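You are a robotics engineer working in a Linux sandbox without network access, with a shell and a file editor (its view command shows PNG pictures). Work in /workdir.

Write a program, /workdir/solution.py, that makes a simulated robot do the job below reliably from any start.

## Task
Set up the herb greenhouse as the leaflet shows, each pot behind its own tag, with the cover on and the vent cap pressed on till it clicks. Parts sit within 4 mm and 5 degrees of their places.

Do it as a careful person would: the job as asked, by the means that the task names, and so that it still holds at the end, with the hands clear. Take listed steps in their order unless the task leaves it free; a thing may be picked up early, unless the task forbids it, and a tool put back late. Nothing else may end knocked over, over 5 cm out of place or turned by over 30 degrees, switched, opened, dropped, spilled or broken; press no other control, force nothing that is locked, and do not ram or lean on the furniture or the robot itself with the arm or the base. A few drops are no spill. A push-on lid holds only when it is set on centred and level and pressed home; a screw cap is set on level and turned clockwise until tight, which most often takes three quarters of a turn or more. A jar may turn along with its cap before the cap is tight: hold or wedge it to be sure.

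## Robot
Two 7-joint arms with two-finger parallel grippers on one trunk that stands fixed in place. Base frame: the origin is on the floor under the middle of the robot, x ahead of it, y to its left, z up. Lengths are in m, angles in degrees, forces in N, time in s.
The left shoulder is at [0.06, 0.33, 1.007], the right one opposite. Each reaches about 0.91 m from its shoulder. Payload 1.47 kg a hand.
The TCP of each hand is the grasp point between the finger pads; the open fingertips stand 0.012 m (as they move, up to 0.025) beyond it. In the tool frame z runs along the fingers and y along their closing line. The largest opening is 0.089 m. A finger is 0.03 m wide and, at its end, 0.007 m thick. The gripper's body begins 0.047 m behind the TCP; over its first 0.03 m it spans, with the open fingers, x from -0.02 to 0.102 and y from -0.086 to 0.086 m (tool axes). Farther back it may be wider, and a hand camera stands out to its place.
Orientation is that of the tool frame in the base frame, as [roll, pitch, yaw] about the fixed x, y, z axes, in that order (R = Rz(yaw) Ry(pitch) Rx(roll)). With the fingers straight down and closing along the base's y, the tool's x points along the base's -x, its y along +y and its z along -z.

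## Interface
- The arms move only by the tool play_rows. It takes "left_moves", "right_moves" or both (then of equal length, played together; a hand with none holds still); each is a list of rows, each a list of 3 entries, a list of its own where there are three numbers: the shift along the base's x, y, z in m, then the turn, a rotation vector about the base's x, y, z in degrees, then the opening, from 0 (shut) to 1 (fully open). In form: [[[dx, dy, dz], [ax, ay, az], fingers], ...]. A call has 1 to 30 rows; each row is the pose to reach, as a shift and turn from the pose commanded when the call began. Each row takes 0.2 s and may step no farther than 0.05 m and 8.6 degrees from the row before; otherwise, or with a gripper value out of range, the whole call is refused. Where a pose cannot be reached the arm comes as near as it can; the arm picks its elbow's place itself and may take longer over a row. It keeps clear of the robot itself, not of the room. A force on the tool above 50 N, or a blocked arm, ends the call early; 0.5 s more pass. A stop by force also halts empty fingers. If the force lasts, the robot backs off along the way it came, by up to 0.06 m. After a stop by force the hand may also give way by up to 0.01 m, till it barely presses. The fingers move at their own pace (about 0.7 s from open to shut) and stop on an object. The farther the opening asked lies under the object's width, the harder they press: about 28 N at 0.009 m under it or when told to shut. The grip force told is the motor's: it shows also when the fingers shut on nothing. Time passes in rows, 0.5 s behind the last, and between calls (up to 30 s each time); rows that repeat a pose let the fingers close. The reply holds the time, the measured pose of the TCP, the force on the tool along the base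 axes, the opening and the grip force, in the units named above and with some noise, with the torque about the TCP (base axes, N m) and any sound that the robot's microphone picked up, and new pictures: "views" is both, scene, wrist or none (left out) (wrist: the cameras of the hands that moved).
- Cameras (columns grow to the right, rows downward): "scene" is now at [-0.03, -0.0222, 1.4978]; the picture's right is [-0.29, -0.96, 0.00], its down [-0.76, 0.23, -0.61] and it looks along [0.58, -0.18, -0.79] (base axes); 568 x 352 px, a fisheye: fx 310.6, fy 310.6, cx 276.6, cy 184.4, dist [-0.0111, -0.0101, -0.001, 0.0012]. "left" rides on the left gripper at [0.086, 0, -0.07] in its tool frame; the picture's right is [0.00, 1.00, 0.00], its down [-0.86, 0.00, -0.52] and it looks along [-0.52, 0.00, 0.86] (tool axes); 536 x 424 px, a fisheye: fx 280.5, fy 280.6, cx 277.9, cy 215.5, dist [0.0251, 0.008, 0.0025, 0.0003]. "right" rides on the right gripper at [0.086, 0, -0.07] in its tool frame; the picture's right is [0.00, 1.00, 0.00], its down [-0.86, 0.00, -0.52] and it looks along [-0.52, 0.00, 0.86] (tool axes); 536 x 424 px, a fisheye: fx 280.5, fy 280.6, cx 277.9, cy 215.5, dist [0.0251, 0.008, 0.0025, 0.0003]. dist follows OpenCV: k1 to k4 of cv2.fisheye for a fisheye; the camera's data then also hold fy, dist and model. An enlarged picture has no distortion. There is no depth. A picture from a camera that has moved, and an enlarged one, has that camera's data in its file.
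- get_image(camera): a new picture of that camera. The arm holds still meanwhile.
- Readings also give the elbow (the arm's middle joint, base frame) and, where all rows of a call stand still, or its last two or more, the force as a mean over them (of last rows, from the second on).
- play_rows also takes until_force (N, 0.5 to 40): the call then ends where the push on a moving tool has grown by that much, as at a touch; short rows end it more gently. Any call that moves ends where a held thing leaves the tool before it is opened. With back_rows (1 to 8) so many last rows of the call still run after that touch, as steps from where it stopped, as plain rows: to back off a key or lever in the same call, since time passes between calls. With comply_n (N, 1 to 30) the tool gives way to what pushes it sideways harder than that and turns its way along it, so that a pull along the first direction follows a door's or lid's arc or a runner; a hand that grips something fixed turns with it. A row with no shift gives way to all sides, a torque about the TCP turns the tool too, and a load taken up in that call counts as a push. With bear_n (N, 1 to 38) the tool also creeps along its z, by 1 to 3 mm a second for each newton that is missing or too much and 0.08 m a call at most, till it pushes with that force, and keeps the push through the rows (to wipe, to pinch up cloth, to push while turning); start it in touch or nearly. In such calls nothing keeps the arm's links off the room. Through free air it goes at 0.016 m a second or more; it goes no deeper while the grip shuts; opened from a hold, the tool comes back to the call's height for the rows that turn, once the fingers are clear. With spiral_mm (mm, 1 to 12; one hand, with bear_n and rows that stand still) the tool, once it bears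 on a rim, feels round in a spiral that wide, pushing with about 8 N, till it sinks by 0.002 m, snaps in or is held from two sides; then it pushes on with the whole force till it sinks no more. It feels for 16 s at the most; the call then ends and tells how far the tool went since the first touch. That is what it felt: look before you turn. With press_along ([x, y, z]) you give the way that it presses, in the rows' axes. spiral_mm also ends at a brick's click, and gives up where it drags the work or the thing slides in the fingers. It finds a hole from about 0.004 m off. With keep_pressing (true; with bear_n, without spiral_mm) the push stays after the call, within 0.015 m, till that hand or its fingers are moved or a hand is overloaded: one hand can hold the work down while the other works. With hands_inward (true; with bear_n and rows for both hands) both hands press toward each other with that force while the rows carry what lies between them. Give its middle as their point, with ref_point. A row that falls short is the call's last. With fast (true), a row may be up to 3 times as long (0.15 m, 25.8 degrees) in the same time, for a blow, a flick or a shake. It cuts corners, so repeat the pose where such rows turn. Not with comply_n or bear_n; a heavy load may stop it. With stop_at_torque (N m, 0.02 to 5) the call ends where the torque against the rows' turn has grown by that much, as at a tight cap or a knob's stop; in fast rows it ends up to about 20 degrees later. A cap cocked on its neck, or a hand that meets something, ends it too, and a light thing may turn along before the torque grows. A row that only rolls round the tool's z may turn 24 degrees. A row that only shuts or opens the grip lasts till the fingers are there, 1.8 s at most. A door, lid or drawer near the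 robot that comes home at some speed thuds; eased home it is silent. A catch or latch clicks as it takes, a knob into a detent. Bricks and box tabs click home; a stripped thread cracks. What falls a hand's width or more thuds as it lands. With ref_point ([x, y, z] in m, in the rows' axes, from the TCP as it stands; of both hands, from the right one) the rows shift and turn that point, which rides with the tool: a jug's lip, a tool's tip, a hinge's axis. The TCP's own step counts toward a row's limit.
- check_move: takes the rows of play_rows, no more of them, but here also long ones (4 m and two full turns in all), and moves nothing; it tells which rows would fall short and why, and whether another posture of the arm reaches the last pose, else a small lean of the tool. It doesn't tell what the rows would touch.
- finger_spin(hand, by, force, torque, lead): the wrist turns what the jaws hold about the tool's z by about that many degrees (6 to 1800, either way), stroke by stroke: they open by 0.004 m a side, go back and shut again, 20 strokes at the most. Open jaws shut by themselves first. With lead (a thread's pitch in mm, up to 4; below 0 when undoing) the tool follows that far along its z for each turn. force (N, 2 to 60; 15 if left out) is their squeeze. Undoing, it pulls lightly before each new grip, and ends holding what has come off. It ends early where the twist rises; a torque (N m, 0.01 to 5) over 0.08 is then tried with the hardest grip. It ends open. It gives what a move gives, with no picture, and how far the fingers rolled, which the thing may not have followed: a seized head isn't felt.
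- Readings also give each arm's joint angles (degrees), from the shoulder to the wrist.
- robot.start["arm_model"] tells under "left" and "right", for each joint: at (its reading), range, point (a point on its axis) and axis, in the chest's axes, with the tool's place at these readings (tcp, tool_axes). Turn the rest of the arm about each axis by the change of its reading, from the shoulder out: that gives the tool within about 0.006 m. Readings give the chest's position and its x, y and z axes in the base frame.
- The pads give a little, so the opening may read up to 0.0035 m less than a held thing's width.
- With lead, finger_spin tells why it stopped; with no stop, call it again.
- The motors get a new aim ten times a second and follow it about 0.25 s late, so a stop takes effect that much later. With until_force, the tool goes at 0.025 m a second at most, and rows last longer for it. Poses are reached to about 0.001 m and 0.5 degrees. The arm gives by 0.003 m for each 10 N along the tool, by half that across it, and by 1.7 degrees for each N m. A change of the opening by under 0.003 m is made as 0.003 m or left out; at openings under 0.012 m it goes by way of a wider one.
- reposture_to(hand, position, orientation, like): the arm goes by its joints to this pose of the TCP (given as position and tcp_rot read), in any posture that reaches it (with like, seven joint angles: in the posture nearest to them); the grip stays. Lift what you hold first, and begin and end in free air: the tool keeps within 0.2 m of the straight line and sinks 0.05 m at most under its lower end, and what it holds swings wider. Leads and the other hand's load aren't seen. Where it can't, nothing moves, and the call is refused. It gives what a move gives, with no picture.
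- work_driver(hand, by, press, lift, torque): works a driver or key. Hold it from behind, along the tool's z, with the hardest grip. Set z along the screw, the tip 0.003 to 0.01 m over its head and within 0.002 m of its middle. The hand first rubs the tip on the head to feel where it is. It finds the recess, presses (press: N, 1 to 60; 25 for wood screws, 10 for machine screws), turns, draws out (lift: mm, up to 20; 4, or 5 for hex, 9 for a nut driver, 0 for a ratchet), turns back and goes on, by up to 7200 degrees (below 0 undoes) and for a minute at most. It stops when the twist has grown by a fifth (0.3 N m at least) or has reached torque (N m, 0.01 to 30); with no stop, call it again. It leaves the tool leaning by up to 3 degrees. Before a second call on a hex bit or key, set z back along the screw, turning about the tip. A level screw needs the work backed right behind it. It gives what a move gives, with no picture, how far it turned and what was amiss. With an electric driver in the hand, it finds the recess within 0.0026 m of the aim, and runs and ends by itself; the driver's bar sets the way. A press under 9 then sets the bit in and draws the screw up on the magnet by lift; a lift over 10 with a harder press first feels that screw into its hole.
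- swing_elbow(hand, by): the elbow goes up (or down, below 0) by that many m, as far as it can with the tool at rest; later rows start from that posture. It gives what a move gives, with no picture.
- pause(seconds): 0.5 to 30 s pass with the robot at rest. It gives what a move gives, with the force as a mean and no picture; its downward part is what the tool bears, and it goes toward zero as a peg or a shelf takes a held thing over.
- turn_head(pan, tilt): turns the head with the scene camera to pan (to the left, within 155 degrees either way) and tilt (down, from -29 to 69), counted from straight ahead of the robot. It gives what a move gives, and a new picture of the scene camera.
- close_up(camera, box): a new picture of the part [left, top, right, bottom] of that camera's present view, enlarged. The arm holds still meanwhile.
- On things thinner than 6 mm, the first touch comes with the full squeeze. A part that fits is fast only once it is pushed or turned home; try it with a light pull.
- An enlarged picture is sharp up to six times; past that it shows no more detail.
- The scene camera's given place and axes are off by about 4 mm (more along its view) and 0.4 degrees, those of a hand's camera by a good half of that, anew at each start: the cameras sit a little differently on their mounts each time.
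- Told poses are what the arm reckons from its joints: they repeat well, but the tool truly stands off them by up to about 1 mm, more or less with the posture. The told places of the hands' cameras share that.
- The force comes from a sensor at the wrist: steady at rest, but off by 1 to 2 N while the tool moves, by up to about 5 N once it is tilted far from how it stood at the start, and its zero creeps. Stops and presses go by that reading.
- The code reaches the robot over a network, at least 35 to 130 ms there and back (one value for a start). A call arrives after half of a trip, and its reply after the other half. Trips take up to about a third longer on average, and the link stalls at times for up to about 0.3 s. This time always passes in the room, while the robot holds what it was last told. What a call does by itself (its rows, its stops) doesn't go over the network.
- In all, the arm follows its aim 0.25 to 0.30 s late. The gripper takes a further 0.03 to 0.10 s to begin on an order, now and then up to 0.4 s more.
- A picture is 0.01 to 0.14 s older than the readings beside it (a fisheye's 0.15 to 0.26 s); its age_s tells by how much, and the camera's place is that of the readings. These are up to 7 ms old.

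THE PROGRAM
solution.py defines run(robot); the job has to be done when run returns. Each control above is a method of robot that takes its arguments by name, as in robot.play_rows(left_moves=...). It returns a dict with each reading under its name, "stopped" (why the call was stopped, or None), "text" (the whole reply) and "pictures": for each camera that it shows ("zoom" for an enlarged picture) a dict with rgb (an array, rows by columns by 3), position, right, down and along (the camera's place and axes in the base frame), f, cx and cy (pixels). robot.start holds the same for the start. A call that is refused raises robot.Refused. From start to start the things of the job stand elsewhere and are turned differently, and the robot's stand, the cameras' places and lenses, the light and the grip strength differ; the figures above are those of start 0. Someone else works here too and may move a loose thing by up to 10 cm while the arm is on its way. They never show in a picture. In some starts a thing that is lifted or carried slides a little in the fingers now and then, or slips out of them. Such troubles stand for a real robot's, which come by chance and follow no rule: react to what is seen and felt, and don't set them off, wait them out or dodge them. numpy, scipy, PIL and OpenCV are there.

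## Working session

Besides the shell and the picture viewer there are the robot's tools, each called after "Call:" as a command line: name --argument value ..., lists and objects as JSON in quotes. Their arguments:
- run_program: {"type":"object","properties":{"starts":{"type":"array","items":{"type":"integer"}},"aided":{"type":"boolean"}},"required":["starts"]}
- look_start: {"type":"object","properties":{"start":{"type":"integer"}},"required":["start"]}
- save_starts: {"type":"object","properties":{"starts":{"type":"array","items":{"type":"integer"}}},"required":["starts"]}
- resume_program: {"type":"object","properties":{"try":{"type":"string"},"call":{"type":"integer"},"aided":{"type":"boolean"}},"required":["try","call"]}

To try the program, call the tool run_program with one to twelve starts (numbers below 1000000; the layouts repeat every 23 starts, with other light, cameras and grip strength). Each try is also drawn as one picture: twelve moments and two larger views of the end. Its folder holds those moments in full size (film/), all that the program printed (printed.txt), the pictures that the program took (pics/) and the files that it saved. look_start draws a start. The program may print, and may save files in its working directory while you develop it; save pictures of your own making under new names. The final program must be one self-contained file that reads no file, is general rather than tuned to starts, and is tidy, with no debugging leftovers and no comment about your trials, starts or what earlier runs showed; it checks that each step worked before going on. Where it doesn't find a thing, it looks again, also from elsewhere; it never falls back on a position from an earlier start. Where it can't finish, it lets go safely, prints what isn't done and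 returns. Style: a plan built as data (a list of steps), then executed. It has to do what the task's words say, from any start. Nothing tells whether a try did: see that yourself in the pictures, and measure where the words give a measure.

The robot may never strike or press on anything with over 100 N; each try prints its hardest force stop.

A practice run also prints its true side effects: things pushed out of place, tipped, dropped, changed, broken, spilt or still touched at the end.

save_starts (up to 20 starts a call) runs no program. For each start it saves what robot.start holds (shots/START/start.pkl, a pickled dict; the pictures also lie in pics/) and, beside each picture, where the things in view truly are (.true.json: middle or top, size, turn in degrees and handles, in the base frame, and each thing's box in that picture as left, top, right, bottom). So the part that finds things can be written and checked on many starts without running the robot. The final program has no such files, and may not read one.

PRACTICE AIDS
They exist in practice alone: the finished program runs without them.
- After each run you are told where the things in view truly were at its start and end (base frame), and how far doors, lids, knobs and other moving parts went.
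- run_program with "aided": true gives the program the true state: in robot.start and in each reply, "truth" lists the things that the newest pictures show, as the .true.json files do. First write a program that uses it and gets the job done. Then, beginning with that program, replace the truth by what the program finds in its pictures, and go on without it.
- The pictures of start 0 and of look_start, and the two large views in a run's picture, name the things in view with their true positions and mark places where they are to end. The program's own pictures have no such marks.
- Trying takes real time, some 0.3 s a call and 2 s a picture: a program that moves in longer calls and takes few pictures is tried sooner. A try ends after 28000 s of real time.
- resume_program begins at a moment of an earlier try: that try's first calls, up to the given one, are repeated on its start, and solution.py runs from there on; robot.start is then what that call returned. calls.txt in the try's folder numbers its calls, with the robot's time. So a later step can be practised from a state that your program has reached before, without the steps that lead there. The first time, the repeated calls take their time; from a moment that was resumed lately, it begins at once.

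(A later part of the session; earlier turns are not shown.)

```bash
cd /workdir && ls && wc -l src/*.py && cat mk.sh mkd.sh ed.py
```

```text
ba.py
common.py
dbg.py
dev.py
ds.py
e1.py
e10.py
e2.py
e3.py
e4.py
e5.py
e6.py
e7.py
e8.py
e9.py
ed.py
fing.py
geo.py
kin.py
lib0.py
mk.sh
mkd.sh
mont.py
mv.py
old
pics
runs
shots
solution.py
src
start0
sv.py
t.py
t2.py
t3.py
tmp
tsurvey.py
zcfg.py
zdbg.py
zhooks.py
zinj.py
   19 src/a_head.py
  126 src/b_geom.py
  103 src/d_view.py
  124 src/e_fit.py
  231 src/f_parts.py
  180 src/g_arm.py
  646 src/h_job.py
   45 src/i_plan.py
 1474 total
#!/bin/bash
cat "$@" > /workdir/solution.py
#!/bin/bash
cd /workdir; cat src/*.py zdbg.py zhooks.py "$@" > solution.py; python3 -c "import ast;ast.parse(open('solution.py').read())"
def sub(f,a,b):
    s=open(f).read(); assert s.count(a)==1,(f,s.count(a),a); open(f,'w').write(s.replace(a,b))
def cut(f,a,b,new):
    s=open(f).read(); i=s.index(a); j=s.index(b,i) if b else len(s); open(f,'w').write(s[:i]+new+s[j:])
H='src/h_job.py'; P='src/f_parts.py'; A='src/g_arm.py'; V='src/d_view.py'; G='src/b_geom.py'; F='src/e_fit.py'; L='src/i_plan.py'
```

```bash
cd /workdir && cat src/a_head.py src/b_geom.py src/d_view.py src/e_fit.py
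```

```text
"""Sets up the herb greenhouse: deck, pots, tags, cover and vent cap.

Lengths are in m and angles in degrees. A pose is a 4 x 4 matrix in the base frame.
"""
from collections import namedtuple
from contextlib import suppress
from copy import copy
from itertools import product

import cv2
import numpy as np
from numpy.linalg import inv, norm
from scipy.spatial import ConvexHull
from scipy.spatial.transform import Rotation


class Trouble(Exception):
    """Something did not go as meant; the step may be tried again."""


# ---------------------------------------------------------------- geometry

UP = np.array([0.0, 0.0, 1.0])


def unit(vectors):
    return vectors / np.maximum(norm(vectors, axis=-1, keepdims=True), 1e-12)


def dot(a, b):
    return np.sum(a * b, axis=-1, keepdims=True)


def pose_of(position=(0, 0, 0), rotation=np.eye(3)):
    pose = np.eye(4)
    pose[:3, :3], pose[:3, 3] = rotation, position
    return pose


def turn(vector):
    return Rotation.from_rotvec(vector, degrees=True).as_matrix()


def turn_vector(rotation):
    return Rotation.from_matrix(rotation).as_rotvec(degrees=True)


def upright(position, yaw=0.0):
    return pose_of(position, turn(yaw * UP))


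def place(pose, points):
    """Points of a pose's frame in the base frame; for a stack of poses, a stack of them."""
    turned = np.asarray(points, float) @ np.swapaxes(pose[..., :3, :3], -1, -2)
    return turned + (pose[:3, 3] if pose.ndim == 2 else pose[:, None, :3, 3])


def shifted(pose, shift):
    return pose_of(pose[:3, 3] + shift, pose[:3, :3])


def nudged(pose, step, pivot=(0, 0, 0)):
    """The pose shifted by step[:3] and turned by step[3:] about a point of its own frame."""
    rotation = turn(step[3:]) @ pose[:3, :3]
    return pose_of(place(pose, pivot) + step[:3] - rotation @ pivot, rotation)


def between(start, goal):
    """The step that nudges start to goal."""
    return np.append(goal[:3, 3] - start[:3, 3], turn_vector(goal[:3, :3] @ start[:3, :3].T))


def heading(vector):
    return float(np.degrees(np.arctan2(vector[1], vector[0])))


def yaw_of(pose):
    return heading(pose[:3, 0])


def tilt_of(pose):
    return float(np.degrees(np.arccos(np.clip(pose[2, 2], -1, 1))))


def nearest(angle, to, period):
    return to + (angle - to + period / 2) % period - period / 2


def apart(a, b):
    """Level distance between two poses."""
    return float(norm(a[:2, 3] - b[:2, 3]))


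def circle(radius, z, x=0.0, y=0.0, count=36):
    a = np.linspace(0, 2 * np.pi, count, endpoint=False)
    return np.stack([x + radius * np.cos(a), y + radius * np.sin(a), np.full(count, z)], 1)


def box(xs, ys, zs):
    return np.array([(x, y, z) for x in xs for y in ys for z in zs], float)


def rectangle(length, width, z, x=0.0, y=0.0):
    return box((x - length / 2, x + length / 2), (y - width / 2, y + width / 2), (z,))


def cylinder(radius, low, high):
    return np.vstack([circle(radius, low), circle(radius, high)])


def rounded(length, width, radius, heights):
    return np.vstack([circle(radius, z, x, y, 12) for z in heights
                      for x, y, _ in rectangle(length - 2 * radius, width - 2 * radius, 0)])


def skin(solids, spacing):
    """Points all over the faces of convex bodies."""
    patches = []
    for body in solids:
        for face in body[ConvexHull(body).simplices]:
            steps = np.linspace(0, 1, int(norm(face - np.roll(face, 1, 0), axis=1).max() / spacing) + 2)
            patches.append(np.array([(a, b, 1 - a - b) for a in steps for b in steps if a + b < 1.0001]) @ face)
    points = np.vstack(list(solids) + patches)
    return points[np.unique(np.round(points / spacing), axis=0, return_index=True)[1]]


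class Relief:
    """A map of how high things stand over the table, each widened by a margin."""

    CELL, CORNER, SIZE = 0.002, (0.1, -1.0), (550, 1000)

    def __init__(self, bodies, floor, margin=0.0):
        top = np.full(self.SIZE, floor, np.float32)
        for body in sorted(bodies, key=lambda body: body[:, 2].max()):
            corners = np.int32(16 * (body[:, :2] - self.CORNER)[:, ::-1] / self.CELL)
            cv2.fillConvexPoly(top, cv2.convexHull(corners), max(floor, body[:, 2].max()), shift=4)
        self.top = cv2.dilate(top, cv2.getStructuringElement(cv2.MORPH_ELLIPSE, (2 * int(margin / self.CELL) + 1,) * 2))

    def under(self, points):
        cells = np.clip(np.rint((points[..., :2] - self.CORNER) / self.CELL), 0, np.subtract(self.SIZE, 1)).astype(int)
        return self.top[cells[..., 0], cells[..., 1]]

    def gap(self, points):
        """How far a body's points could sink before one of them touches."""
        return (points[..., 2] - self.under(points)).min(-1)

# ---------------------------------------------------------------- pictures

class View:
    """A picture, its camera's pose, and the convex bodies that hide parts of it."""

    def __init__(self, picture, pose=None, blockers=()):
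        self.rgb = np.asarray(picture["rgb"], np.float32)
        axes = np.array([picture["right"], picture["down"], picture["along"]], float).T
        self.pose = pose_of(picture["position"], axes) if pose is None else pose
        self.focal = np.array([picture["f"], picture.get("fy", picture["f"])], float)
        self.middle = np.array([picture["cx"], picture["cy"]], float)
        self.dist = picture["dist"] if picture.get("model") == "fisheye" else None
        self.from_afar = pose is None
        self.blockers = list(blockers)
        self.fields = {}

    def past(self, bodies):
        """The same view with more bodies in the way."""
        other = copy(self)
        other.blockers = self.blockers + list(bodies)
        return other

    def flat(self, points):
        """Points on the camera's unit plane."""
        local = (np.asarray(points, float) - self.pose[:3, 3]) @ self.pose[:3, :3]
        return local[..., :2] / np.maximum(local[..., 2:], 1e-4)

    def project(self, points):
        flat = self.flat(points)
        if self.dist is not None:
            radius = np.maximum(norm(flat, axis=-1, keepdims=True), 1e-9)
            angle = np.arctan(radius)
            flat = flat * angle * (1 + sum(k * angle ** (2 * i + 2) for i, k in enumerate(self.dist))) / radius
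        return flat * self.focal + self.middle

    def slid(self, pose, level):
        """A pose moved along the line of sight to a height."""
        ray = (pose - self.pose)[:3, 3]
        return shifted(pose, ray * (level - pose[2, 3]) / ray[2])

    def pixel_size(self, point):
        return float(norm(point - self.pose[:3, 3]) / self.focal[0])

    def hull(self, points):
        """Indices of the points that make a convex body's outline, clockwise in the picture."""
        return cv2.convexHull((1000 * self.flat(points)).astype(np.float32), returnPoints=False)[:, 0]

    def covered(self, points, body, margin=0.0):
        """Which points lie within the outline of a convex body, widened by margin pixels."""
        corners = self.flat(body[self.hull(body)])
        sides = np.roll(corners, -1, 0) - corners
        outward = sides[:, ::-1] * (1, -1) / np.maximum(norm(sides, axis=1, keepdims=True), 1e-12)
        beyond = self.flat(points) @ outward.T - (corners * outward).sum(1)
        return beyond.max(-1) * self.focal[0] < margin

    def shows(self, points, margin=3.0):
        pixels = self.project(points)
        seen = ((pixels > margin) & (pixels < np.array(self.rgb.shape[1::-1]) - 1 - margin)).all(-1)
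        for body in self.blockers:
            seen &= ~self.covered(points, body, margin)
        return seen

    def field(self, name):
        if name not in self.fields:
            self.fields[name] = FIELDS[name](cv2.GaussianBlur(self.rgb, (0, 0), 0.8)).astype(np.float32)
        return self.fields[name]


def sample(image, pixels):
    pixels = np.asarray(pixels, np.float32)
    grid = pixels.reshape(-1, pixels.shape[-2], 2)
    values = cv2.remap(image, grid[..., 0], grid[..., 1], cv2.INTER_LINEAR, borderMode=cv2.BORDER_REPLICATE)
    return values.reshape(pixels.shape[:-1] + image.shape[2:])


def share(rgb, weights):
    """A mix of the colour channels, relative to the brightness."""
    return rgb @ np.array(weights, np.float32) / (rgb.mean(-1) + 25)


FIELDS = {
    "bright": lambda rgb: rgb.max(-1) / 150,
    "light": lambda rgb: rgb.mean(-1) / 150,
    "dark": lambda rgb: -rgb.max(-1) / 150,
    "white": lambda rgb: rgb.min(-1) / 120,
    "not white": lambda rgb: -rgb.min(-1) / 120,
    "grey": lambda rgb: share(rgb, (-1.5, 0, 1.5)) - rgb.mean(-1) / 200,
    "green": lambda rgb: share(rgb, (-1, 1, 0)),
    "red": lambda rgb: share(rgb, (1.5, -2.7, 1.2)),
    "yellow": lambda rgb: share(rgb, (-1.5, 3, -1.5)),
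    "blue": lambda rgb: share(rgb, (-0.7, 0, 0.7)),
}


# Each tint's red and blue, less its green, relative to the brightness.
PAINTS = {"red": (0.5, -0.27), "yellow": (0.15, -0.48), "green": (-0.28, -0.3), "blue": (-0.08, 0.2)}
TINTS = {**PAINTS, "wood": (0.18, -0.23), "pale": (0.02, -0.04)}


def has_tint(rgb, name):
    chroma = np.stack([share(rgb, (1, -1, 0)), share(rgb, (0, -1, 1))], -1)
    return norm(chroma[..., None, :] - list(TINTS.values()), axis=-1).argmin(-1) == list(TINTS).index(name)

# ---------------------------------------------------------------- fitting outlines to pictures

# A convex body, or with chain an open clockwise line, inside which the named field is higher.
Outline = namedtuple("Outline", "field points chain behind", defaults=(False, ()))
Fit = namedtuple("Fit", "pose support seen")


def trace(view, pose, outline, margin=2.5):
    """Points along the visible part of an outline, in the thing's frame, and their outward normals."""
    corners = outline.points
    if not outline.chain:
        order = view.hull(place(pose, corners))
        corners = corners[np.append(order, order[0])]
    run = np.append(0, np.cumsum(norm(np.diff(view.project(place(pose, corners)), axis=0), axis=1)))
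    count = int(np.clip(run[-1] / 2.5, 4, 160))
    at = (np.arange(count) + 0.5) * run[-1] / count
    points, ahead = (np.stack([np.interp(s, run, c) for c in corners.T], 1) for s in (at, at + 0.05))
    world = place(pose, points)
    along = view.project(place(pose, ahead)) - view.project(world)
    normals = along[:, ::-1] * (1, -1) / np.maximum(norm(along, axis=1, keepdims=True), 1e-9)
    seen = view.shows(world, margin)
    for body in outline.behind:
        seen &= ~view.covered(world, place(pose, body), margin)
    return points[seen], normals[seen], count


def find_edges(field, pixels, normals, reach):
    """Where the field falls most steeply along each normal: offsets in pixels, and the falls."""
    steps = np.arange(-np.ceil(reach) - 1.5, np.ceil(reach) + 1.6, 0.5)
    profiles = sample(field, pixels[:, None] + normals[:, None] * steps[:, None])
    falls, steps = profiles[:, :-4] - profiles[:, 4:], steps[2:-2]
    peaks = (falls[:, 1:-1] >= falls[:, :-2]) & (falls[:, 1:-1] >= falls[:, 2:])
    liking = falls[:, 1:-1] * peaks * (1 - 0.5 * (steps[1:-1] / steps[-1]) ** 2)
    best, rows = liking.argmax(1) + 1, np.arange(len(pixels))
    before, fall, after = (falls[rows, best + k] for k in (-1, 0, 1))
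    fine = np.clip(0.5 * (before - after) / np.minimum(before - 2 * fall + after, -1e-9), -1, 1)
    return steps[best] + 0.5 * fine, np.where(liking.max(1) > 0, fall, 0.0)


def fit(views, pose, outlines, spread, reaches, pivot=(0, 0, 0)):
    """Moves a thing's pose till its outlines lie on the pictures' edges.

    spread tells how far each of the six coordinates may be off; reaches are the search distances of
    the passes. support is the share of the visible outline that found an edge, seen the visible share.
    """
    units = np.diag(np.asarray(spread, float))[np.flatnonzero(spread)]
    state = np.zeros(len(units))
    for reach in reaches:
        now = nudged(pose, state @ units, pivot)
        probes = [nudged(pose, state @ units + 0.01 * unit, pivot) for unit in units]
        tables = []
        for view in views:
            window = max(1.5, reach / view.pixel_size(place(now, pivot)))
            for outline in outlines:
                points, normals, count = trace(view, now, outline)
                if len(points):
                    pixels = view.project(place(now, points))
                    slopes = [((view.project(place(p, points)) - pixels) * normals).sum(1) / 0.01 for p in probes]
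                    tables.append(np.column_stack([*find_edges(view.field(outline.field), pixels, normals, window),
                                                   np.tile((window, 1 / count), (len(points), 1)), *slopes]))
        if not tables:
            return Fit(pose, 0.0, 0.0)
        table = np.vstack(tables)
        (offsets, falls, windows, shares), slopes = table[:, :4].T, table[:, 4:]
        trust = np.clip((falls - 0.015) / 0.06, 0, 1)
        step = np.zeros(len(units))
        for tightness in (1, 1, 2, 2, 4, 4):
            misses = offsets - slopes @ step
            weights = trust / (1 + (misses / np.maximum(windows / tightness, 0.6)) ** 2) ** 2
            normal = slopes.T @ (slopes * weights[:, None]) + np.eye(len(units))
            step = np.linalg.solve(normal, slopes.T @ (weights * offsets) - state)
        state = state + step
    found = (trust > 0.3) & (np.abs(offsets - slopes @ step) < np.maximum(1.0, windows / 2))
    return Fit(nudged(pose, state @ units, pivot), np.average(found, weights=shares),
               shares.sum() / len(views) / len(outlines))


def painted(view, pose, outlines, colour):
    """The share of a thing's outline that has its colour just inside."""
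    hits = [np.zeros(0)]
    for outline in outlines:
        points, normals, _ = trace(view, pose, outline)
        if outline.field == colour and len(points):
            inside = view.project(place(pose, points)) - normals * 0.0015 / view.pixel_size(pose[:3, 3])
            hits.append(has_tint(sample(view.rgb, inside), colour))
    return np.concatenate(hits).sum() / max(1, len(np.concatenate(hits)))


def slope_map(image):
    return np.dstack(np.gradient(cv2.GaussianBlur(image, (0, 0), 1.2)))


def sweep(view, outlines, poses, radius, cell, count):
    """The poses that match the picture's edges best when slid level by up to radius, with their scores."""
    eye, middle = view.pose[:3, 3], poses[0][:3, 3]
    level = np.mean([place(poses[0], outline.points)[:, 2].mean() for outline in outlines])
    shadows = [[(eye + (p - eye) * (level - eye[2]) / (p[:, 2:] - eye[2]) - middle)[:, :2] / cell
                for p in (place(pose, outline.points) for outline in outlines)] for pose in poses]
    half, slide = int(max(np.abs(s).max() for group in shadows for s in group)) + 5, int(radius / cell)
    steps = np.arange(-half - slide, half + slide + 1) * cell
    grid = np.dstack(np.meshgrid(middle[0] + steps, middle[1] + steps) + (np.full((len(steps),) * 2, level),))
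    pixels, seen = view.project(grid), view.shows(grid, 4.0)[..., None]
    blur = max(0.3, 0.5 * cell / view.pixel_size(middle))
    slopes = {}
    for name in {outline.field for outline in outlines}:
        slope = slope_map(sample(cv2.GaussianBlur(view.field(name), (0, 0), blur), pixels))
        slopes[name] = (seen * slope / (norm(slope, axis=2, keepdims=True) + 0.015)).astype(np.float32)
    scores = []
    for group in shadows:
        score, weight = 0, 0
        for name, slope in slopes.items():
            mask = np.zeros((2 * half + 1,) * 2, np.float32)
            for outline, shadow in zip(outlines, group):
                if outline.field == name:
                    cv2.fillConvexPoly(mask, cv2.convexHull(np.int32(16 * (shadow + half))), 1.0, shift=4)
            pattern = slope_map(mask)
            score = score + cv2.matchTemplate(slope, pattern, cv2.TM_CCORR)
            weight += norm(pattern, axis=2).sum()
        scores.append(score / weight)
    best, which = np.max(scores, 0), np.argmax(scores, 0)
    rows, columns = np.nonzero(best >= cv2.dilate(best, np.ones((7, 7))))
    peaks = sorted(zip(best[rows, columns], rows, columns), reverse=True)[:count]
    return [(score, shifted(poses[which[r, c]], cell * np.array([c - slide, r - slide, 0]))) for score, r, c in peaks]
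```

```bash
cd /workdir && cat src/f_parts.py src/g_arm.py
```

```text
# ---------------------------------------------------------------- the parts
# Each part's frame has z up and its origin in the middle of its underside (the deck's: of its top face).
# x runs from front to back when the part is in place; the long sides and the tags' faces run along y.

HERBS = {"basil": "red", "chives": "blue", "sage": "yellow"}
TABLE, BOARD, RAILS = 0.74, 0.010, 0.012
TROUGH_SIZE, TROUGH_WALL = (0.120, 0.280, 0.062), 0.0045
DECK_SIZE, DECK_SEAT = (0.106, 0.266, 0.003), 0.0537
BAYS, HOLE_X, HOLE_RADIUS = (0.078, 0.0, -0.078), 0.014, 0.0243
SLOT_X, SOCKET_TOP = -0.0362, 0.0125
POT_RADIUS, POT_HEIGHT, POT_COLLAR, PLANT_TOP = 0.027, 0.054, 0.042, 0.078
TAG_WIDTH, TAG_HEIGHT, TAG_NECK, STEM_WIDTH, TAG_THICKNESS = 0.0356, 0.050, 0.024, 0.0115, 0.003
COVER_SIZE, NECK_RADIUS, NECK_TOP = (0.105, 0.265, 0.077), 0.014, 0.097
CAP_RADIUS, CAP_HEIGHT, CAP_DEPTH = 0.0185, 0.014, 0.007

ROUND, EITHER_WAY = range(0, 360, 15), (0, 180)
ALL_ROUND = np.array([(0, 0), (0, 0), (1, 0), (-1, 0), (0, 1), (0, -1), (1, 1), (-1, -1), (1, -1), (-1, 1)])
TO_AND_FRO = np.array([(x, 0) for x in (0, 0, -1, 1, -2, 2, -3, 3)])

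# A way to lie: the poses over a table at z = 0, the outlines to search for, and those for a close look.
# A part in a steady rest is level, on one of the supports that it may have at first.
Rest = namedtuple("Rest", "poses outlines close steady")
# solids: convex bodies. spins: the turns about z that leave it alike. cell: the step of a search.
# supports: the heights on which it may stand. stable: the pitches in which it can be laid down.
# held, seated: what shows of it in these states. holder: what stays behind when it is taken.
# hollow: what tells its underside, where that is shaped like its top. clear: one can see through it.
Shape = namedtuple("Shape", "solids colour spins cell supports stable rests held seated holder hollow clear",
                   defaults=[(), (), False])
# The jaws close on point along one of the axes, and reach past it by depth. pitches: the least, the best
# and the largest lean of the fingers against the part's z when it is set on its seat.
Hold = namedtuple("Hold", "point axes depth width opening release pitches")
# The part is looked at from standoff (nearer, higher) and at the heights over its seat, where mark shows
# the seat. It is lowered to sink, or up to drop higher where the hand needs room, and must come down to
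# within slack. offsets: where to try. Under the height entry it is in its guide already.
Setting = namedtuple("Setting", "standoff heights mark sink drop slack offsets entry", defaults=[0])


def laid(solids, level, yaw, pitch=0, roll=0):
    """The pose in which a part, so turned, has its middle over the origin and its lowest point on level."""
    rotation = Rotation.from_euler("ZXY", (yaw, roll, pitch), degrees=True).as_matrix()
    points = np.vstack(solids) @ rotation.T
    return pose_of((*-(points.min(0) + points.max(0))[:2] / 2, level - points[:, 2].min()), rotation)


def rests(solids, outlines, levels, yaws, leans=((0, 0),), close=None, steady=False):
    return [Rest([laid(solids, level, yaw, *lean) for yaw in yaws], outlines, close or outlines, steady)
            for level in levels for lean in leans]


def sides(turns):
    return [turn(side * UP)[:, 1] for side in turns]


def make_trough():
    x, y, z = np.multiply(TROUGH_SIZE, (0.5, 0.5, 1))
    walls = [box((s * x, s * (x - TROUGH_WALL)), (-y, y), (0, z)) for s in (1, -1)]
    walls += [box((-x, x), (s * y, s * (y - TROUGH_WALL)), (0, z)) for s in (1, -1)]
    outlines = [Outline("green", rounded(2 * x, 2 * y, 0.006, (0.002, z - 0.001)))]
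    ways = rests(walls, outlines, [0], range(-90, 90, 5), steady=True)
    return Part("trough", Shape(walls, None, EITHER_WAY, 0.004, (), (), ways, (), outlines))


def make_deck(trough):
    raised = [box((-0.018, 0.018), (y - 0.002, y + 0.002), (0, 0.027)) for y in (-0.118, 0.118)]
    raised += [box((SLOT_X - 0.006, SLOT_X + 0.006), (y - 0.0125, y + 0.0125), (0, SOCKET_TOP)) for y in BAYS]
    plate = np.vstack([rectangle(*DECK_SIZE[:2], z) for z in (0.0, -DECK_SIZE[2])])
    solids = [plate] + raised
    holes = [Outline("not white", circle(HOLE_RADIUS, 0, HOLE_X, y), behind=raised) for y in BAYS]
    slots = [Outline("dark", rectangle(0.004, 0.013, SOCKET_TOP, SLOT_X, y)) for y in BAYS]
    outlines = holes + slots + [Outline("white", plate[:4], behind=raised)]
    ways = rests(solids, outlines, (BOARD + RAILS, BOARD / 2), range(0, 360, 5), steady=True)
    ways += rests(solids, outlines, (0.005, 0.045), range(0, 360, 6), [(0, 0), (25, 0), (-25, 0), (0, 15), (0, -15)])
    ways += rests(solids, outlines, [0.005], range(0, 360, 6), [(50, 0), (-50, 0)])
    shape = Shape(solids, None, [0], 0.003, (0, BOARD, BOARD + RAILS), (), ways, outlines, holes + slots)
    hold = Hold((SLOT_X, 0, 0.0067), sides(EITHER_WAY), 0.0057, 0.024, 0.040, 0.036, (8, 25, 45))
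    setting = Setting((0.04, 0.05), (0.025,), (), -0.006, 0.001, 0.003, 0.0015 * ALL_ROUND)
    return Part("deck", shape, [hold], setting, trough, DECK_SEAT * UP)


def make_pot(herb, deck):
    colour = HERBS[herb]
    collar = cylinder(POT_RADIUS, POT_COLLAR, POT_HEIGHT)
    cone = np.vstack([circle(0.0235, POT_COLLAR), circle(0.017, 0.0)])
    body = np.vstack([collar, circle(0.017, 0.0)])
    soil = Outline("dark", circle(POT_RADIUS - 0.0025, POT_HEIGHT))
    standing, hanging = [soil, Outline(colour, body)], [soil, Outline(colour, collar)]
    lying = [Outline(colour, collar, behind=[cone]), Outline(colour, cone, behind=[collar])]
    ways = rests([body], standing, [BOARD / 2], [0], steady=True)
    ways += rests([body], hanging, [DECK_SEAT - POT_COLLAR], [0]) + rests([body], standing, [DECK_SEAT], [0])
    ways += rests([body], lying, (0.005, 0.03, 0.055), ROUND, [(77, 0)])
    ways += rests([body], standing, (0.005, 0.035), range(0, 360, 30), [(25, 0), (50, 0)])
    shape = Shape([body, cylinder(0.014, POT_HEIGHT, PLANT_TOP)], colour, ROUND, 0.002, (0, BOARD), (0, 77), ways,
                  standing, hanging)
    hold = Hold((0, 0, 0.048), sides(ROUND), 0.011, 2 * POT_RADIUS, 0.074, 0.061, (0, 25, 65))
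    setting = Setting((0.04, 0.09), (0.05,), [Outline("not white", circle(HOLE_RADIUS, POT_COLLAR))],
                      0.004, 0.022, 0.008, 0.003 * ALL_ROUND)
    return Part(herb + " pot", shape, [hold], setting, deck, (HOLE_X, 0, -POT_COLLAR))


def make_tag(herb, deck):
    colour, half, stem = HERBS[herb], TAG_WIDTH / 2, STEM_WIDTH / 2
    profiles = ([(half, TAG_NECK), (half, TAG_HEIGHT - 0.0033), (half - 0.001, TAG_HEIGHT - 0.001),
                 (half - 0.0033, TAG_HEIGHT)], [(0.003, 0.0), (stem, 0.005), (stem, TAG_NECK)])
    solids = [np.vstack([box((-TAG_THICKNESS / 2, TAG_THICKNESS / 2), (-y, y), (z,)) for y, z in profile])
              for profile in profiles]
    head, foot = (Outline(colour, body, behind=[other]) for body, other in (solids, solids[::-1]))
    ways = rests(solids, [head], [BOARD], range(-90, 90, 15), steady=True)
    ways += rests(solids, [head], [DECK_SEAT + SOCKET_TOP - TAG_NECK], range(-90, 90, 15))
    ways += rests(solids, [head, foot], (0.005, 0.03, 0.055), ROUND,
                  [(90, 0), (55, 0), (125, 0), (20, 0), (160, 0), (90, 40), (90, -40)])
    shape = Shape(solids, colour, EITHER_WAY, 0.002, [BOARD], [90], ways, [head, foot], [head],
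                  holder=[box((-0.008, 0.008), (-0.012, 0.012), (0, 0.026))])
    holds = [Hold((0, 0, 0.040), sides(EITHER_WAY), 0.013, TAG_WIDTH, 0.050, 0.044, (0, 22, 66)),
             Hold((0, 0, 0.012), sides(EITHER_WAY), 0.003, STEM_WIDTH, 0.024, 0.024, ()),
             Hold((0, 0, TAG_HEIGHT / 2), [UP, -UP], 0.003, TAG_HEIGHT, 0.062, 0.062, ())]
    setting = Setting((0.0, 0.07), (0.036, 0.028), [Outline("dark", rectangle(0.004, 0.013, TAG_NECK))],
                      -0.003, 0.009, 0.003, 0.0005 * TO_AND_FRO, 0.019)
    return Part(herb + " tag", shape, holds, setting, deck, (SLOT_X, 0, SOCKET_TOP - TAG_NECK))


def make_cover(trough):
    """The clear walls look grey; through the roof, their lower edge frames a lighter patch."""
    length, width = COVER_SIZE[0] - 0.004, COVER_SIZE[1] - 0.004
    solids = [np.vstack([rectangle(*COVER_SIZE[:2], z) for z in (0, COVER_SIZE[2])]),
              cylinder(NECK_RADIUS, COVER_SIZE[2], NECK_TOP)]
    vent = Outline("dark", circle(0.011, NECK_TOP))
    walls = [Outline("grey", rounded(length, width, 0.003, (0.0, COVER_SIZE[2] - 0.001))), vent]
    ways = rests(solids, walls, [BOARD / 2], range(-90, 90, 5), close=[vent], steady=True)
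    ways += rests(solids, walls, (0.005, 0.06), range(0, 360, 6), [(0, 0), (20, 0), (0, 12)], close=[vent])
    shape = Shape(solids, None, EITHER_WAY, 0.003, (0, BOARD), (), ways,
                  [Outline("light", rectangle(length, width, 0.0015)), vent], [vent], clear=True)
    hold = Hold((0, 0, COVER_SIZE[2] + 0.010), sides(ROUND), 0.007, 2 * NECK_RADIUS, 0.05, 0.05, (8, 26, 45))
    setting = Setting((0.0, 0.065), (0.06,), (), -0.006, 0.001, 0.0028, 0.0015 * ALL_ROUND)
    return Part("cover", shape, [hold], setting, trough, DECK_SEAT * UP)


def make_cap(cover):
    solids = [cylinder(CAP_RADIUS, 0, CAP_HEIGHT)]
    top = [Outline("green", circle(CAP_RADIUS - 0.0002, CAP_HEIGHT - 0.001))]
    whole = [Outline("green", cylinder(CAP_RADIUS - 0.0002, 0.0005, CAP_HEIGHT - 0.001))]
    levels = (0.005, 0.03, DECK_SEAT + COVER_SIZE[2])
    ways = rests(solids, top, [BOARD / 2], [0], steady=True)
    ways += rests(solids, whole, levels, [0]) + rests(solids, whole, levels, ROUND, [(30, 0), (90, 0)])
    shape = Shape(solids, "green", ROUND, 0.002, (0, BOARD), (0, 90), ways, top, top,
                  hollow=[Outline("dark", circle(0.0145, 0))])
    hold = Hold((0, 0, 0.007), sides(ROUND), 0.0055, 2 * CAP_RADIUS, 0.06, 0.05, (0, 20, 65))
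    setting = Setting((0.04, 0.017), (0.013,), [Outline("dark", circle(0.011, CAP_DEPTH))],
                      -0.003, 0.001, 0.003, 0.001 * ALL_ROUND)
    return Part("cap", shape, [hold], setting, cover, (NECK_TOP - CAP_DEPTH) * UP)


class Part:
    def __init__(self, name, shape, holds=(), setting=None, base=None, seat=(0, 0, 0)):
        self.name, self.shape, self.holds, self.setting = name, shape, holds, setting
        self.base, self.seat = base, pose_of(seat)
        self.skin = skin(shape.solids, 0.03 * norm(np.ptp(np.vstack(shape.solids), axis=0)))
        self.centre = (self.skin.min(0) + self.skin.max(0)) / 2
        self.radius = norm(self.skin - self.centre, axis=1).max()
        self.pose = self.first_pose = None
        self.rest, self.views = None, []
        self.placed, self.upset, self.height_known = base is None, False, False

    def solids(self):
        return [place(self.pose, body) for body in self.shape.solids]

    def middle(self):
        return place(self.pose, self.centre)

    def spread(self, shift, tilt, yaw):
        """How far off each coordinate of its pose may be; an upright round part has no yaw to find."""
        yaw = yaw if tilt or self.shape.spins is not ROUND else 0
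        return [shift, shift, 0 if self.height_known else shift, tilt, tilt, yaw]

    def flipped(self, pose):
        return pose @ nudged(np.eye(4), np.array([0, 0, 0, 180, 0, 0]), self.centre)

    def alike(self, pose, flips=False):
        """Of the poses in which it would look the same, the one nearest to the last."""
        poses = [one @ upright((0, 0, 0), spin) for one in (pose, self.flipped(pose))[:1 + flips]
                 for spin in self.shape.spins]
        return min(poses, key=lambda one: norm((one - self.pose)[:3, :3]))

    def seat_pose(self):
        return self.base.pose @ self.seat


def make_parts():
    """All parts by name. The bay of each pot and tag is filled in from the leaflet."""
    trough = make_trough()
    deck, cover = make_deck(trough), make_cover(trough)
    herbs = [make(herb, deck) for make in (make_pot, make_tag) for herb in HERBS]
    return {part.name: part for part in (trough, deck, *herbs, cover, make_cap(cover))}


def paper_corners(view):
    """The corners of the largest sheet of paper in a view, the lower ones first and the left of each pair first."""
    rgb = cv2.GaussianBlur(view.rgb, (0, 0), 1.0)
    paper = has_tint(rgb, "pale") & (rgb.min(-1) > 0.6 * np.percentile(rgb.min(-1), 95))
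    patches = cv2.findContours(cv2.erode(np.uint8(paper), np.ones((5, 5))), cv2.RETR_EXTERNAL, cv2.CHAIN_APPROX_NONE)[0]
    if not patches:
        raise Trouble("the leaflet is nowhere to be seen")
    border = max(patches, key=cv2.contourArea)[:, 0]
    return border[(border @ [(-1, 1, -1, 1), (1, 1, -1, -1)]).argmax(0)]


def leaning_sheet(view, corners, table):
    """Level strips that follow a sheet which stands on the table."""
    eye = view.pose[:3, 3]
    rays = np.column_stack([(corners - view.middle) / view.focal, np.ones(4)]) @ view.pose[:3, :3].T
    foot = eye + rays[:2] * (table - eye[2]) / rays[:2, 2:]
    top = eye + rays[2:] * (np.linalg.pinv(rays[2:].T * (1, -1)) @ (foot[0] - foot[1]))[:, None]
    edges = np.linspace(foot, top, 12)
    return [np.vstack(pair) for pair in zip(edges, edges[1:])]


def herbs_on_leaflet(view, corners):
    """The herbs from left to right as the leaflet's largest drawing of the pots has them."""
    rgb = cv2.GaussianBlur(view.rgb, (0, 0), 1.0)
    sheet = cv2.fillConvexPoly(np.zeros(rgb.shape[:2], np.float32), cv2.convexHull(corners), 1.0)
    width = int(np.ptp(corners[:, 0])) + 1
    masks = [cv2.GaussianBlur(sheet * has_tint(rgb, colour), (0, 0), width / 100) for colour in HERBS.values()]
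    group = cv2.minMaxLoc(np.prod([cv2.GaussianBlur(mask, (0, 0), width / 25) for mask in masks], axis=0))[3]
    near = cv2.circle(np.zeros_like(sheet), group, width // 10, 1.0, cv2.FILLED)
    spots = {herb: cv2.minMaxLoc(near * (1.5 * mask - 0.5 * sum(masks)))[3] for herb, mask in zip(HERBS, masks)}
    herbs = sorted(spots, key=spots.get)
    steps = np.diff([spots[herb] for herb in herbs], axis=0) / width
    if (steps[:, 0] < 0.02).any() or (np.abs(steps) > 0.09).any():
        raise Trouble("the leaflet can't be made out")
    return herbs


# ---------------------------------------------------------------- the arms

FULL_OPENING, FINGER_HALF_WIDTH = 0.0888, 0.015
UPPER_ARM, FOREARM, WRIST_OFFSET, HAND_LENGTH = 0.2977, 0.351, 0.076, 0.2468
ELBOW_UP = (0, 20, 0, 90, 0, 50, 0)
CAMERA_MOUNT = pose_of((0.0857, 0.0, -0.0703), turn((0, -31.15, 0)) @ turn((0, 0, 90)))
FINGER_SKIN = skin([box((-0.015, 0.015), (0, 0.007), (-0.006, 0)), box((-0.015, 0.015), (0, 0.011), (-0.04, -0.006))], 0.005)
FINGER_SKIN = np.vstack([FINGER_SKIN, skin([box((-0.018, 0.018), (0, 0.03), (-0.075, -0.034))], 0.012)])
PALM_SKIN = np.vstack([skin([box((-0.02, 0.102), (-0.086, 0.086), (-0.077, -0.047))], 0.018),
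                       skin([box((-0.05, 0.11), (-0.07, 0.07), (-0.25, -0.077))], 0.035)])
# The straight edges of an open finger as the hand's camera sees them, in the tool frame.
FINGER_EDGES = np.array([
    [[12.0, -69.8, -45.4], [12.0, -62.1, -37.7]], [[15.0, -53.0, -29.0], [15.0, -52.9, -11.9]],
    [[15.0, -51.9, -2.4], [15.0, -51.9, 10.3]], [[15.0, -51.0, 10.25], [15.0, -47.2, 10.25]],
    [[9.4, -44.3, 10.2], [-10.5, -44.3, 10.15]], [[-14.2, -44.3, 7.5], [-14.2, -44.3, -22.6]]]) / 1000


def lean(azimuth, tilt, roll=0.0):
    """Tool axes with the fingers down, leaning by tilt toward azimuth, and the camera on that side."""
    return Rotation.from_euler("ZXY", (azimuth, roll, -tilt), degrees=True).as_matrix() * (1, -1, -1)


def lean_of(tool):
    azimuth, roll, pitch = Rotation.from_matrix(tool[:3, :3] * (1, -1, -1)).as_euler("ZXY", degrees=True)
    return np.array([azimuth, -pitch, roll])


def finger_length(width):
    """How far the fingertips stand beyond the TCP at an opening."""
    return float(np.sqrt(0.055 ** 2 - (width / 2 - 0.009) ** 2) - 0.030)


def pinch(point, width, depth, azimuth, tilt, roll=0.0, off=0.0):
    """The tool pose that has the fingertips' low corner depth under point.

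    At point's height, it lies off the middle of the pads by that share of their breadth.
    """
    level, axes = lean(azimuth, 0, roll), lean(azimuth, tilt, roll)
    way, slope = (1 if tilt >= 0 else -1), np.tan(np.radians(abs(tilt) + 0.01))
    behind = depth * slope
    ahead = min(depth / slope, 2 * FINGER_HALF_WIDTH * np.hypot(1, slope) - behind)
    corner = point + level @ (way * (behind - ahead) / 2 + off * (behind + ahead), 0, depth)
    return pose_of(corner - axes @ (-way * FINGER_HALF_WIDTH, 0, finger_length(width)), axes)


def hand_points(width):
    """Points all over the hand, in the tool frame."""
    finger = FINGER_SKIN + (0, width / 2, finger_length(width))
    return np.vstack([finger, finger * (1, -1, 1), PALM_SKIN])


def close_up(robot, camera, wide, points):
    """A picture of the part of a wide view that holds the points, enlarged where that is possible."""
    pixels = wide.project(points)
    size = np.array(wide.rgb.shape[1::-1])
    half = int(max(np.ptp(pixels, axis=0).max() / 2, 46))
    if half > 0.4 * size[1]:
        return robot.get_image(camera=camera)["pictures"][camera]
    middle = np.clip((pixels.min(0) + pixels.max(0)) / 2, half, size - half).astype(int)
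    return robot.close_up(camera=camera, box=np.append(middle - half, middle + half).tolist())["pictures"]["zoom"]


class Arm:
    def __init__(self, robot, side):
        self.robot, self.side = robot, side
        self.shoulder = np.add(robot.start["chest position"], robot.start["arm_model"][side]["point"][1])
        self.home = pose_of((0.45, 1.6 * self.shoulder[1], 1.05), lean(0, 10))
        self.lens = View(robot.start["pictures"][side])
        self.mount, self.mount_support = CAMERA_MOUNT, 0.0
        self.load = self.hold = self.held = None
        self.stuck = False
        self.read(robot.start)
        self.aim, self.opening = self.pose, self.width

    def read(self, reply):
        axes = Rotation.from_euler("xyz", reply[self.side + "_tcp_rot"], degrees=True).as_matrix()
        self.pose = pose_of(reply[self.side + "_position"], axes)
        self.width, self.joints = reply[self.side + "_width"], reply[self.side + "_joint angles"]
        self.force = np.array(reply.get(self.side + "_mean force", reply[self.side + "_wrist_force"]))
        if self.load:
            self.load.pose = self.pose @ self.held
        return reply

    def strain(self, tool):
        """How awkward a pose, or each of a stack, is with the elbow up: 0 if easy, over 1 if hardly reached."""
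        along = tool[..., :3, 2]
        flange, elbow = tool[..., :3, 3] - HAND_LENGTH * along, self.shoulder
        for _ in range(3):
            side = unit(elbow - flange - dot(elbow - flange, along) * along)
            wrist = flange + WRIST_OFFSET * side
            reach, line = norm(wrist - self.shoulder, axis=-1, keepdims=True), unit(wrist - self.shoulder)
            run = np.clip((reach ** 2 + UPPER_ARM ** 2 - FOREARM ** 2) / (2 * reach), -UPPER_ARM, UPPER_ARM)
            elbow = self.shoulder + run * line + np.sqrt(UPPER_ARM ** 2 - run ** 2) * unit(UP - line[..., 2:] * line)
        bend, twist = np.degrees(np.arccos(np.clip([dot(unit(wrist - elbow), along), -dot(side, tool[..., :3, 0])], -1, 1)))
        excess = [(reach - 0.6) / 0.04, (0.35 - reach) / 0.05, (38 - bend) / 20, (twist - 80) / 110, (twist - 140) / 15,
                  (TABLE + 0.12 - wrist[..., 2:]) / 0.04]
        return (np.maximum(excess, 0) ** 2).sum(0)[..., 0]

    def contorted(self):
        """Whether the arm has been stopped, or its wrist is nearly straight or has flipped over."""
        return self.stuck or self.joints[5] < 12 or abs(self.joints[4]) > 70

    def posture(self, tool):
        """A pose's position and lean, with the azimuth counted the way that the wrist can turn."""
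        azimuth, tilt, roll = lean_of(tool)
        return np.array([*tool[:3, 3], nearest(azimuth, heading(tool[:3, 3] - self.shoulder), 360), tilt, roll])

    def send(self, steps, **options):
        fingers = float(np.clip(self.opening / FULL_OPENING, 0, 1))
        rows = [[step[:3].tolist(), step[3:].tolist(), fingers] for step in steps]
        return self.read(self.robot.play_rows(**{self.side + "_moves": rows}, **options))

    def play(self, poses, **options):
        """Plays one call's poses and tells whether it ended at a touch that was asked for."""
        stopped = self.send([between(self.aim, pose) for pose in poses], **options)["stopped"] or ""
        miss = between(poses[-1], self.pose)
        arrived = not stopped and norm(miss[:3]) < 0.0015 and norm(miss[3:]) < 1
        self.aim = nudged(poses[-1], 0.3 * miss) if arrived else self.pose
        if self.load and ("left the tool" in stopped or self.width < self.hold.width / 3):
            part, self.load = self.load, None
            raise Trouble(f"the {part.name} slipped out of the fingers")
        if "as much as was asked" in stopped:
            return True
        if stopped or norm(miss[:3]) > 0.008 or norm(miss[3:]) > 4:
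            self.stuck = True
            raise Trouble(f"the {self.side} arm fell short of its aim ({stopped or 'out of reach'})")
        return False

    def move(self, *path, step=0.045, settle=2, **options):
        """Goes along straight lines through the path's poses, easing in and out; True after a touch."""
        path = (self.aim,) + path
        legs = [between(a, b) for a, b in zip(path, path[1:])]
        marks = np.cumsum([0] + [max(norm(leg[:3]) / step, norm(leg[3:]) / 7.5, 1e-6) for leg in legs])
        rows = np.arange(1, int(marks[-1]) + 4)
        pace = np.cumsum(np.minimum(3, np.minimum(rows, rows[::-1])))
        poses = []
        for at in np.interp(pace / pace[-1] * marks[-1], marks, range(len(marks))):
            leg = min(int(at), len(legs) - 1)
            poses.append(nudged(path[leg], (at - leg) * legs[leg]))
        poses += [path[-1]] * settle
        return any(self.play(call, **options) for call in np.array_split(poses, (len(poses) + 29) // 30))

    def rise(self, height):
        self.move(shifted(self.aim, height * UP), step=0.02, settle=1)

    def grip(self, opening):
        self.opening = opening
        self.play([self.aim] * 2)

    def go_home(self):
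        angles = Rotation.from_matrix(self.home[:3, :3]).as_euler("xyz", degrees=True)
        self.read(self.robot.reposture_to(hand=self.side, position=self.home[:3, 3].tolist(),
                                          orientation=angles.tolist(), like=list(ELBOW_UP)))
        self.aim, self.stuck = self.pose, False

    def look(self, points=None):
        """The hand camera's view, enlarged round the points if there are any."""
        self.lens.pose = self.pose @ self.mount
        if points is None:
            picture = self.robot.get_image(camera=self.side)["pictures"][self.side]
        else:
            picture = close_up(self.robot, self.side, self.lens, points)
        half, tip = self.width / 2, finger_length(self.width) - 0.0015
        bodies = [box((-0.03, 0.035), (-0.05, 0.05), (-0.08, -0.047))]
        for s in (1, -1):
            bodies.append(box((-FINGER_HALF_WIDTH, FINGER_HALF_WIDTH), (s * half, s * (half + 0.009)), (-0.05, tip)))
            bodies.append(box((-0.018, 0.018), (s * (half + 0.006), s * (half + 0.03)), (-0.06, tip - 0.034)))
        return View(picture, self.pose @ self.mount, [place(self.pose, body) for body in bodies])

    def calibrate(self, view):
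        """Finds how the camera sits on the hand from where a wide view has the open fingers."""
        bare = copy(view)
        bare.blockers = []
        edges = [Outline("dark", e, True) for edge in FINGER_EDGES for e in (edge, edge[::-1] * (1, -1, 1))]
        found = fit([bare], self.pose, edges, [0.004] * 3 + [0.2] * 3, (0.005, 0.002, 0.001, 0.0005))
        if found.support > self.mount_support:
            self.mount, self.mount_support = inv(found.pose) @ view.pose, found.support
            view.pose = self.pose @ self.mount
```

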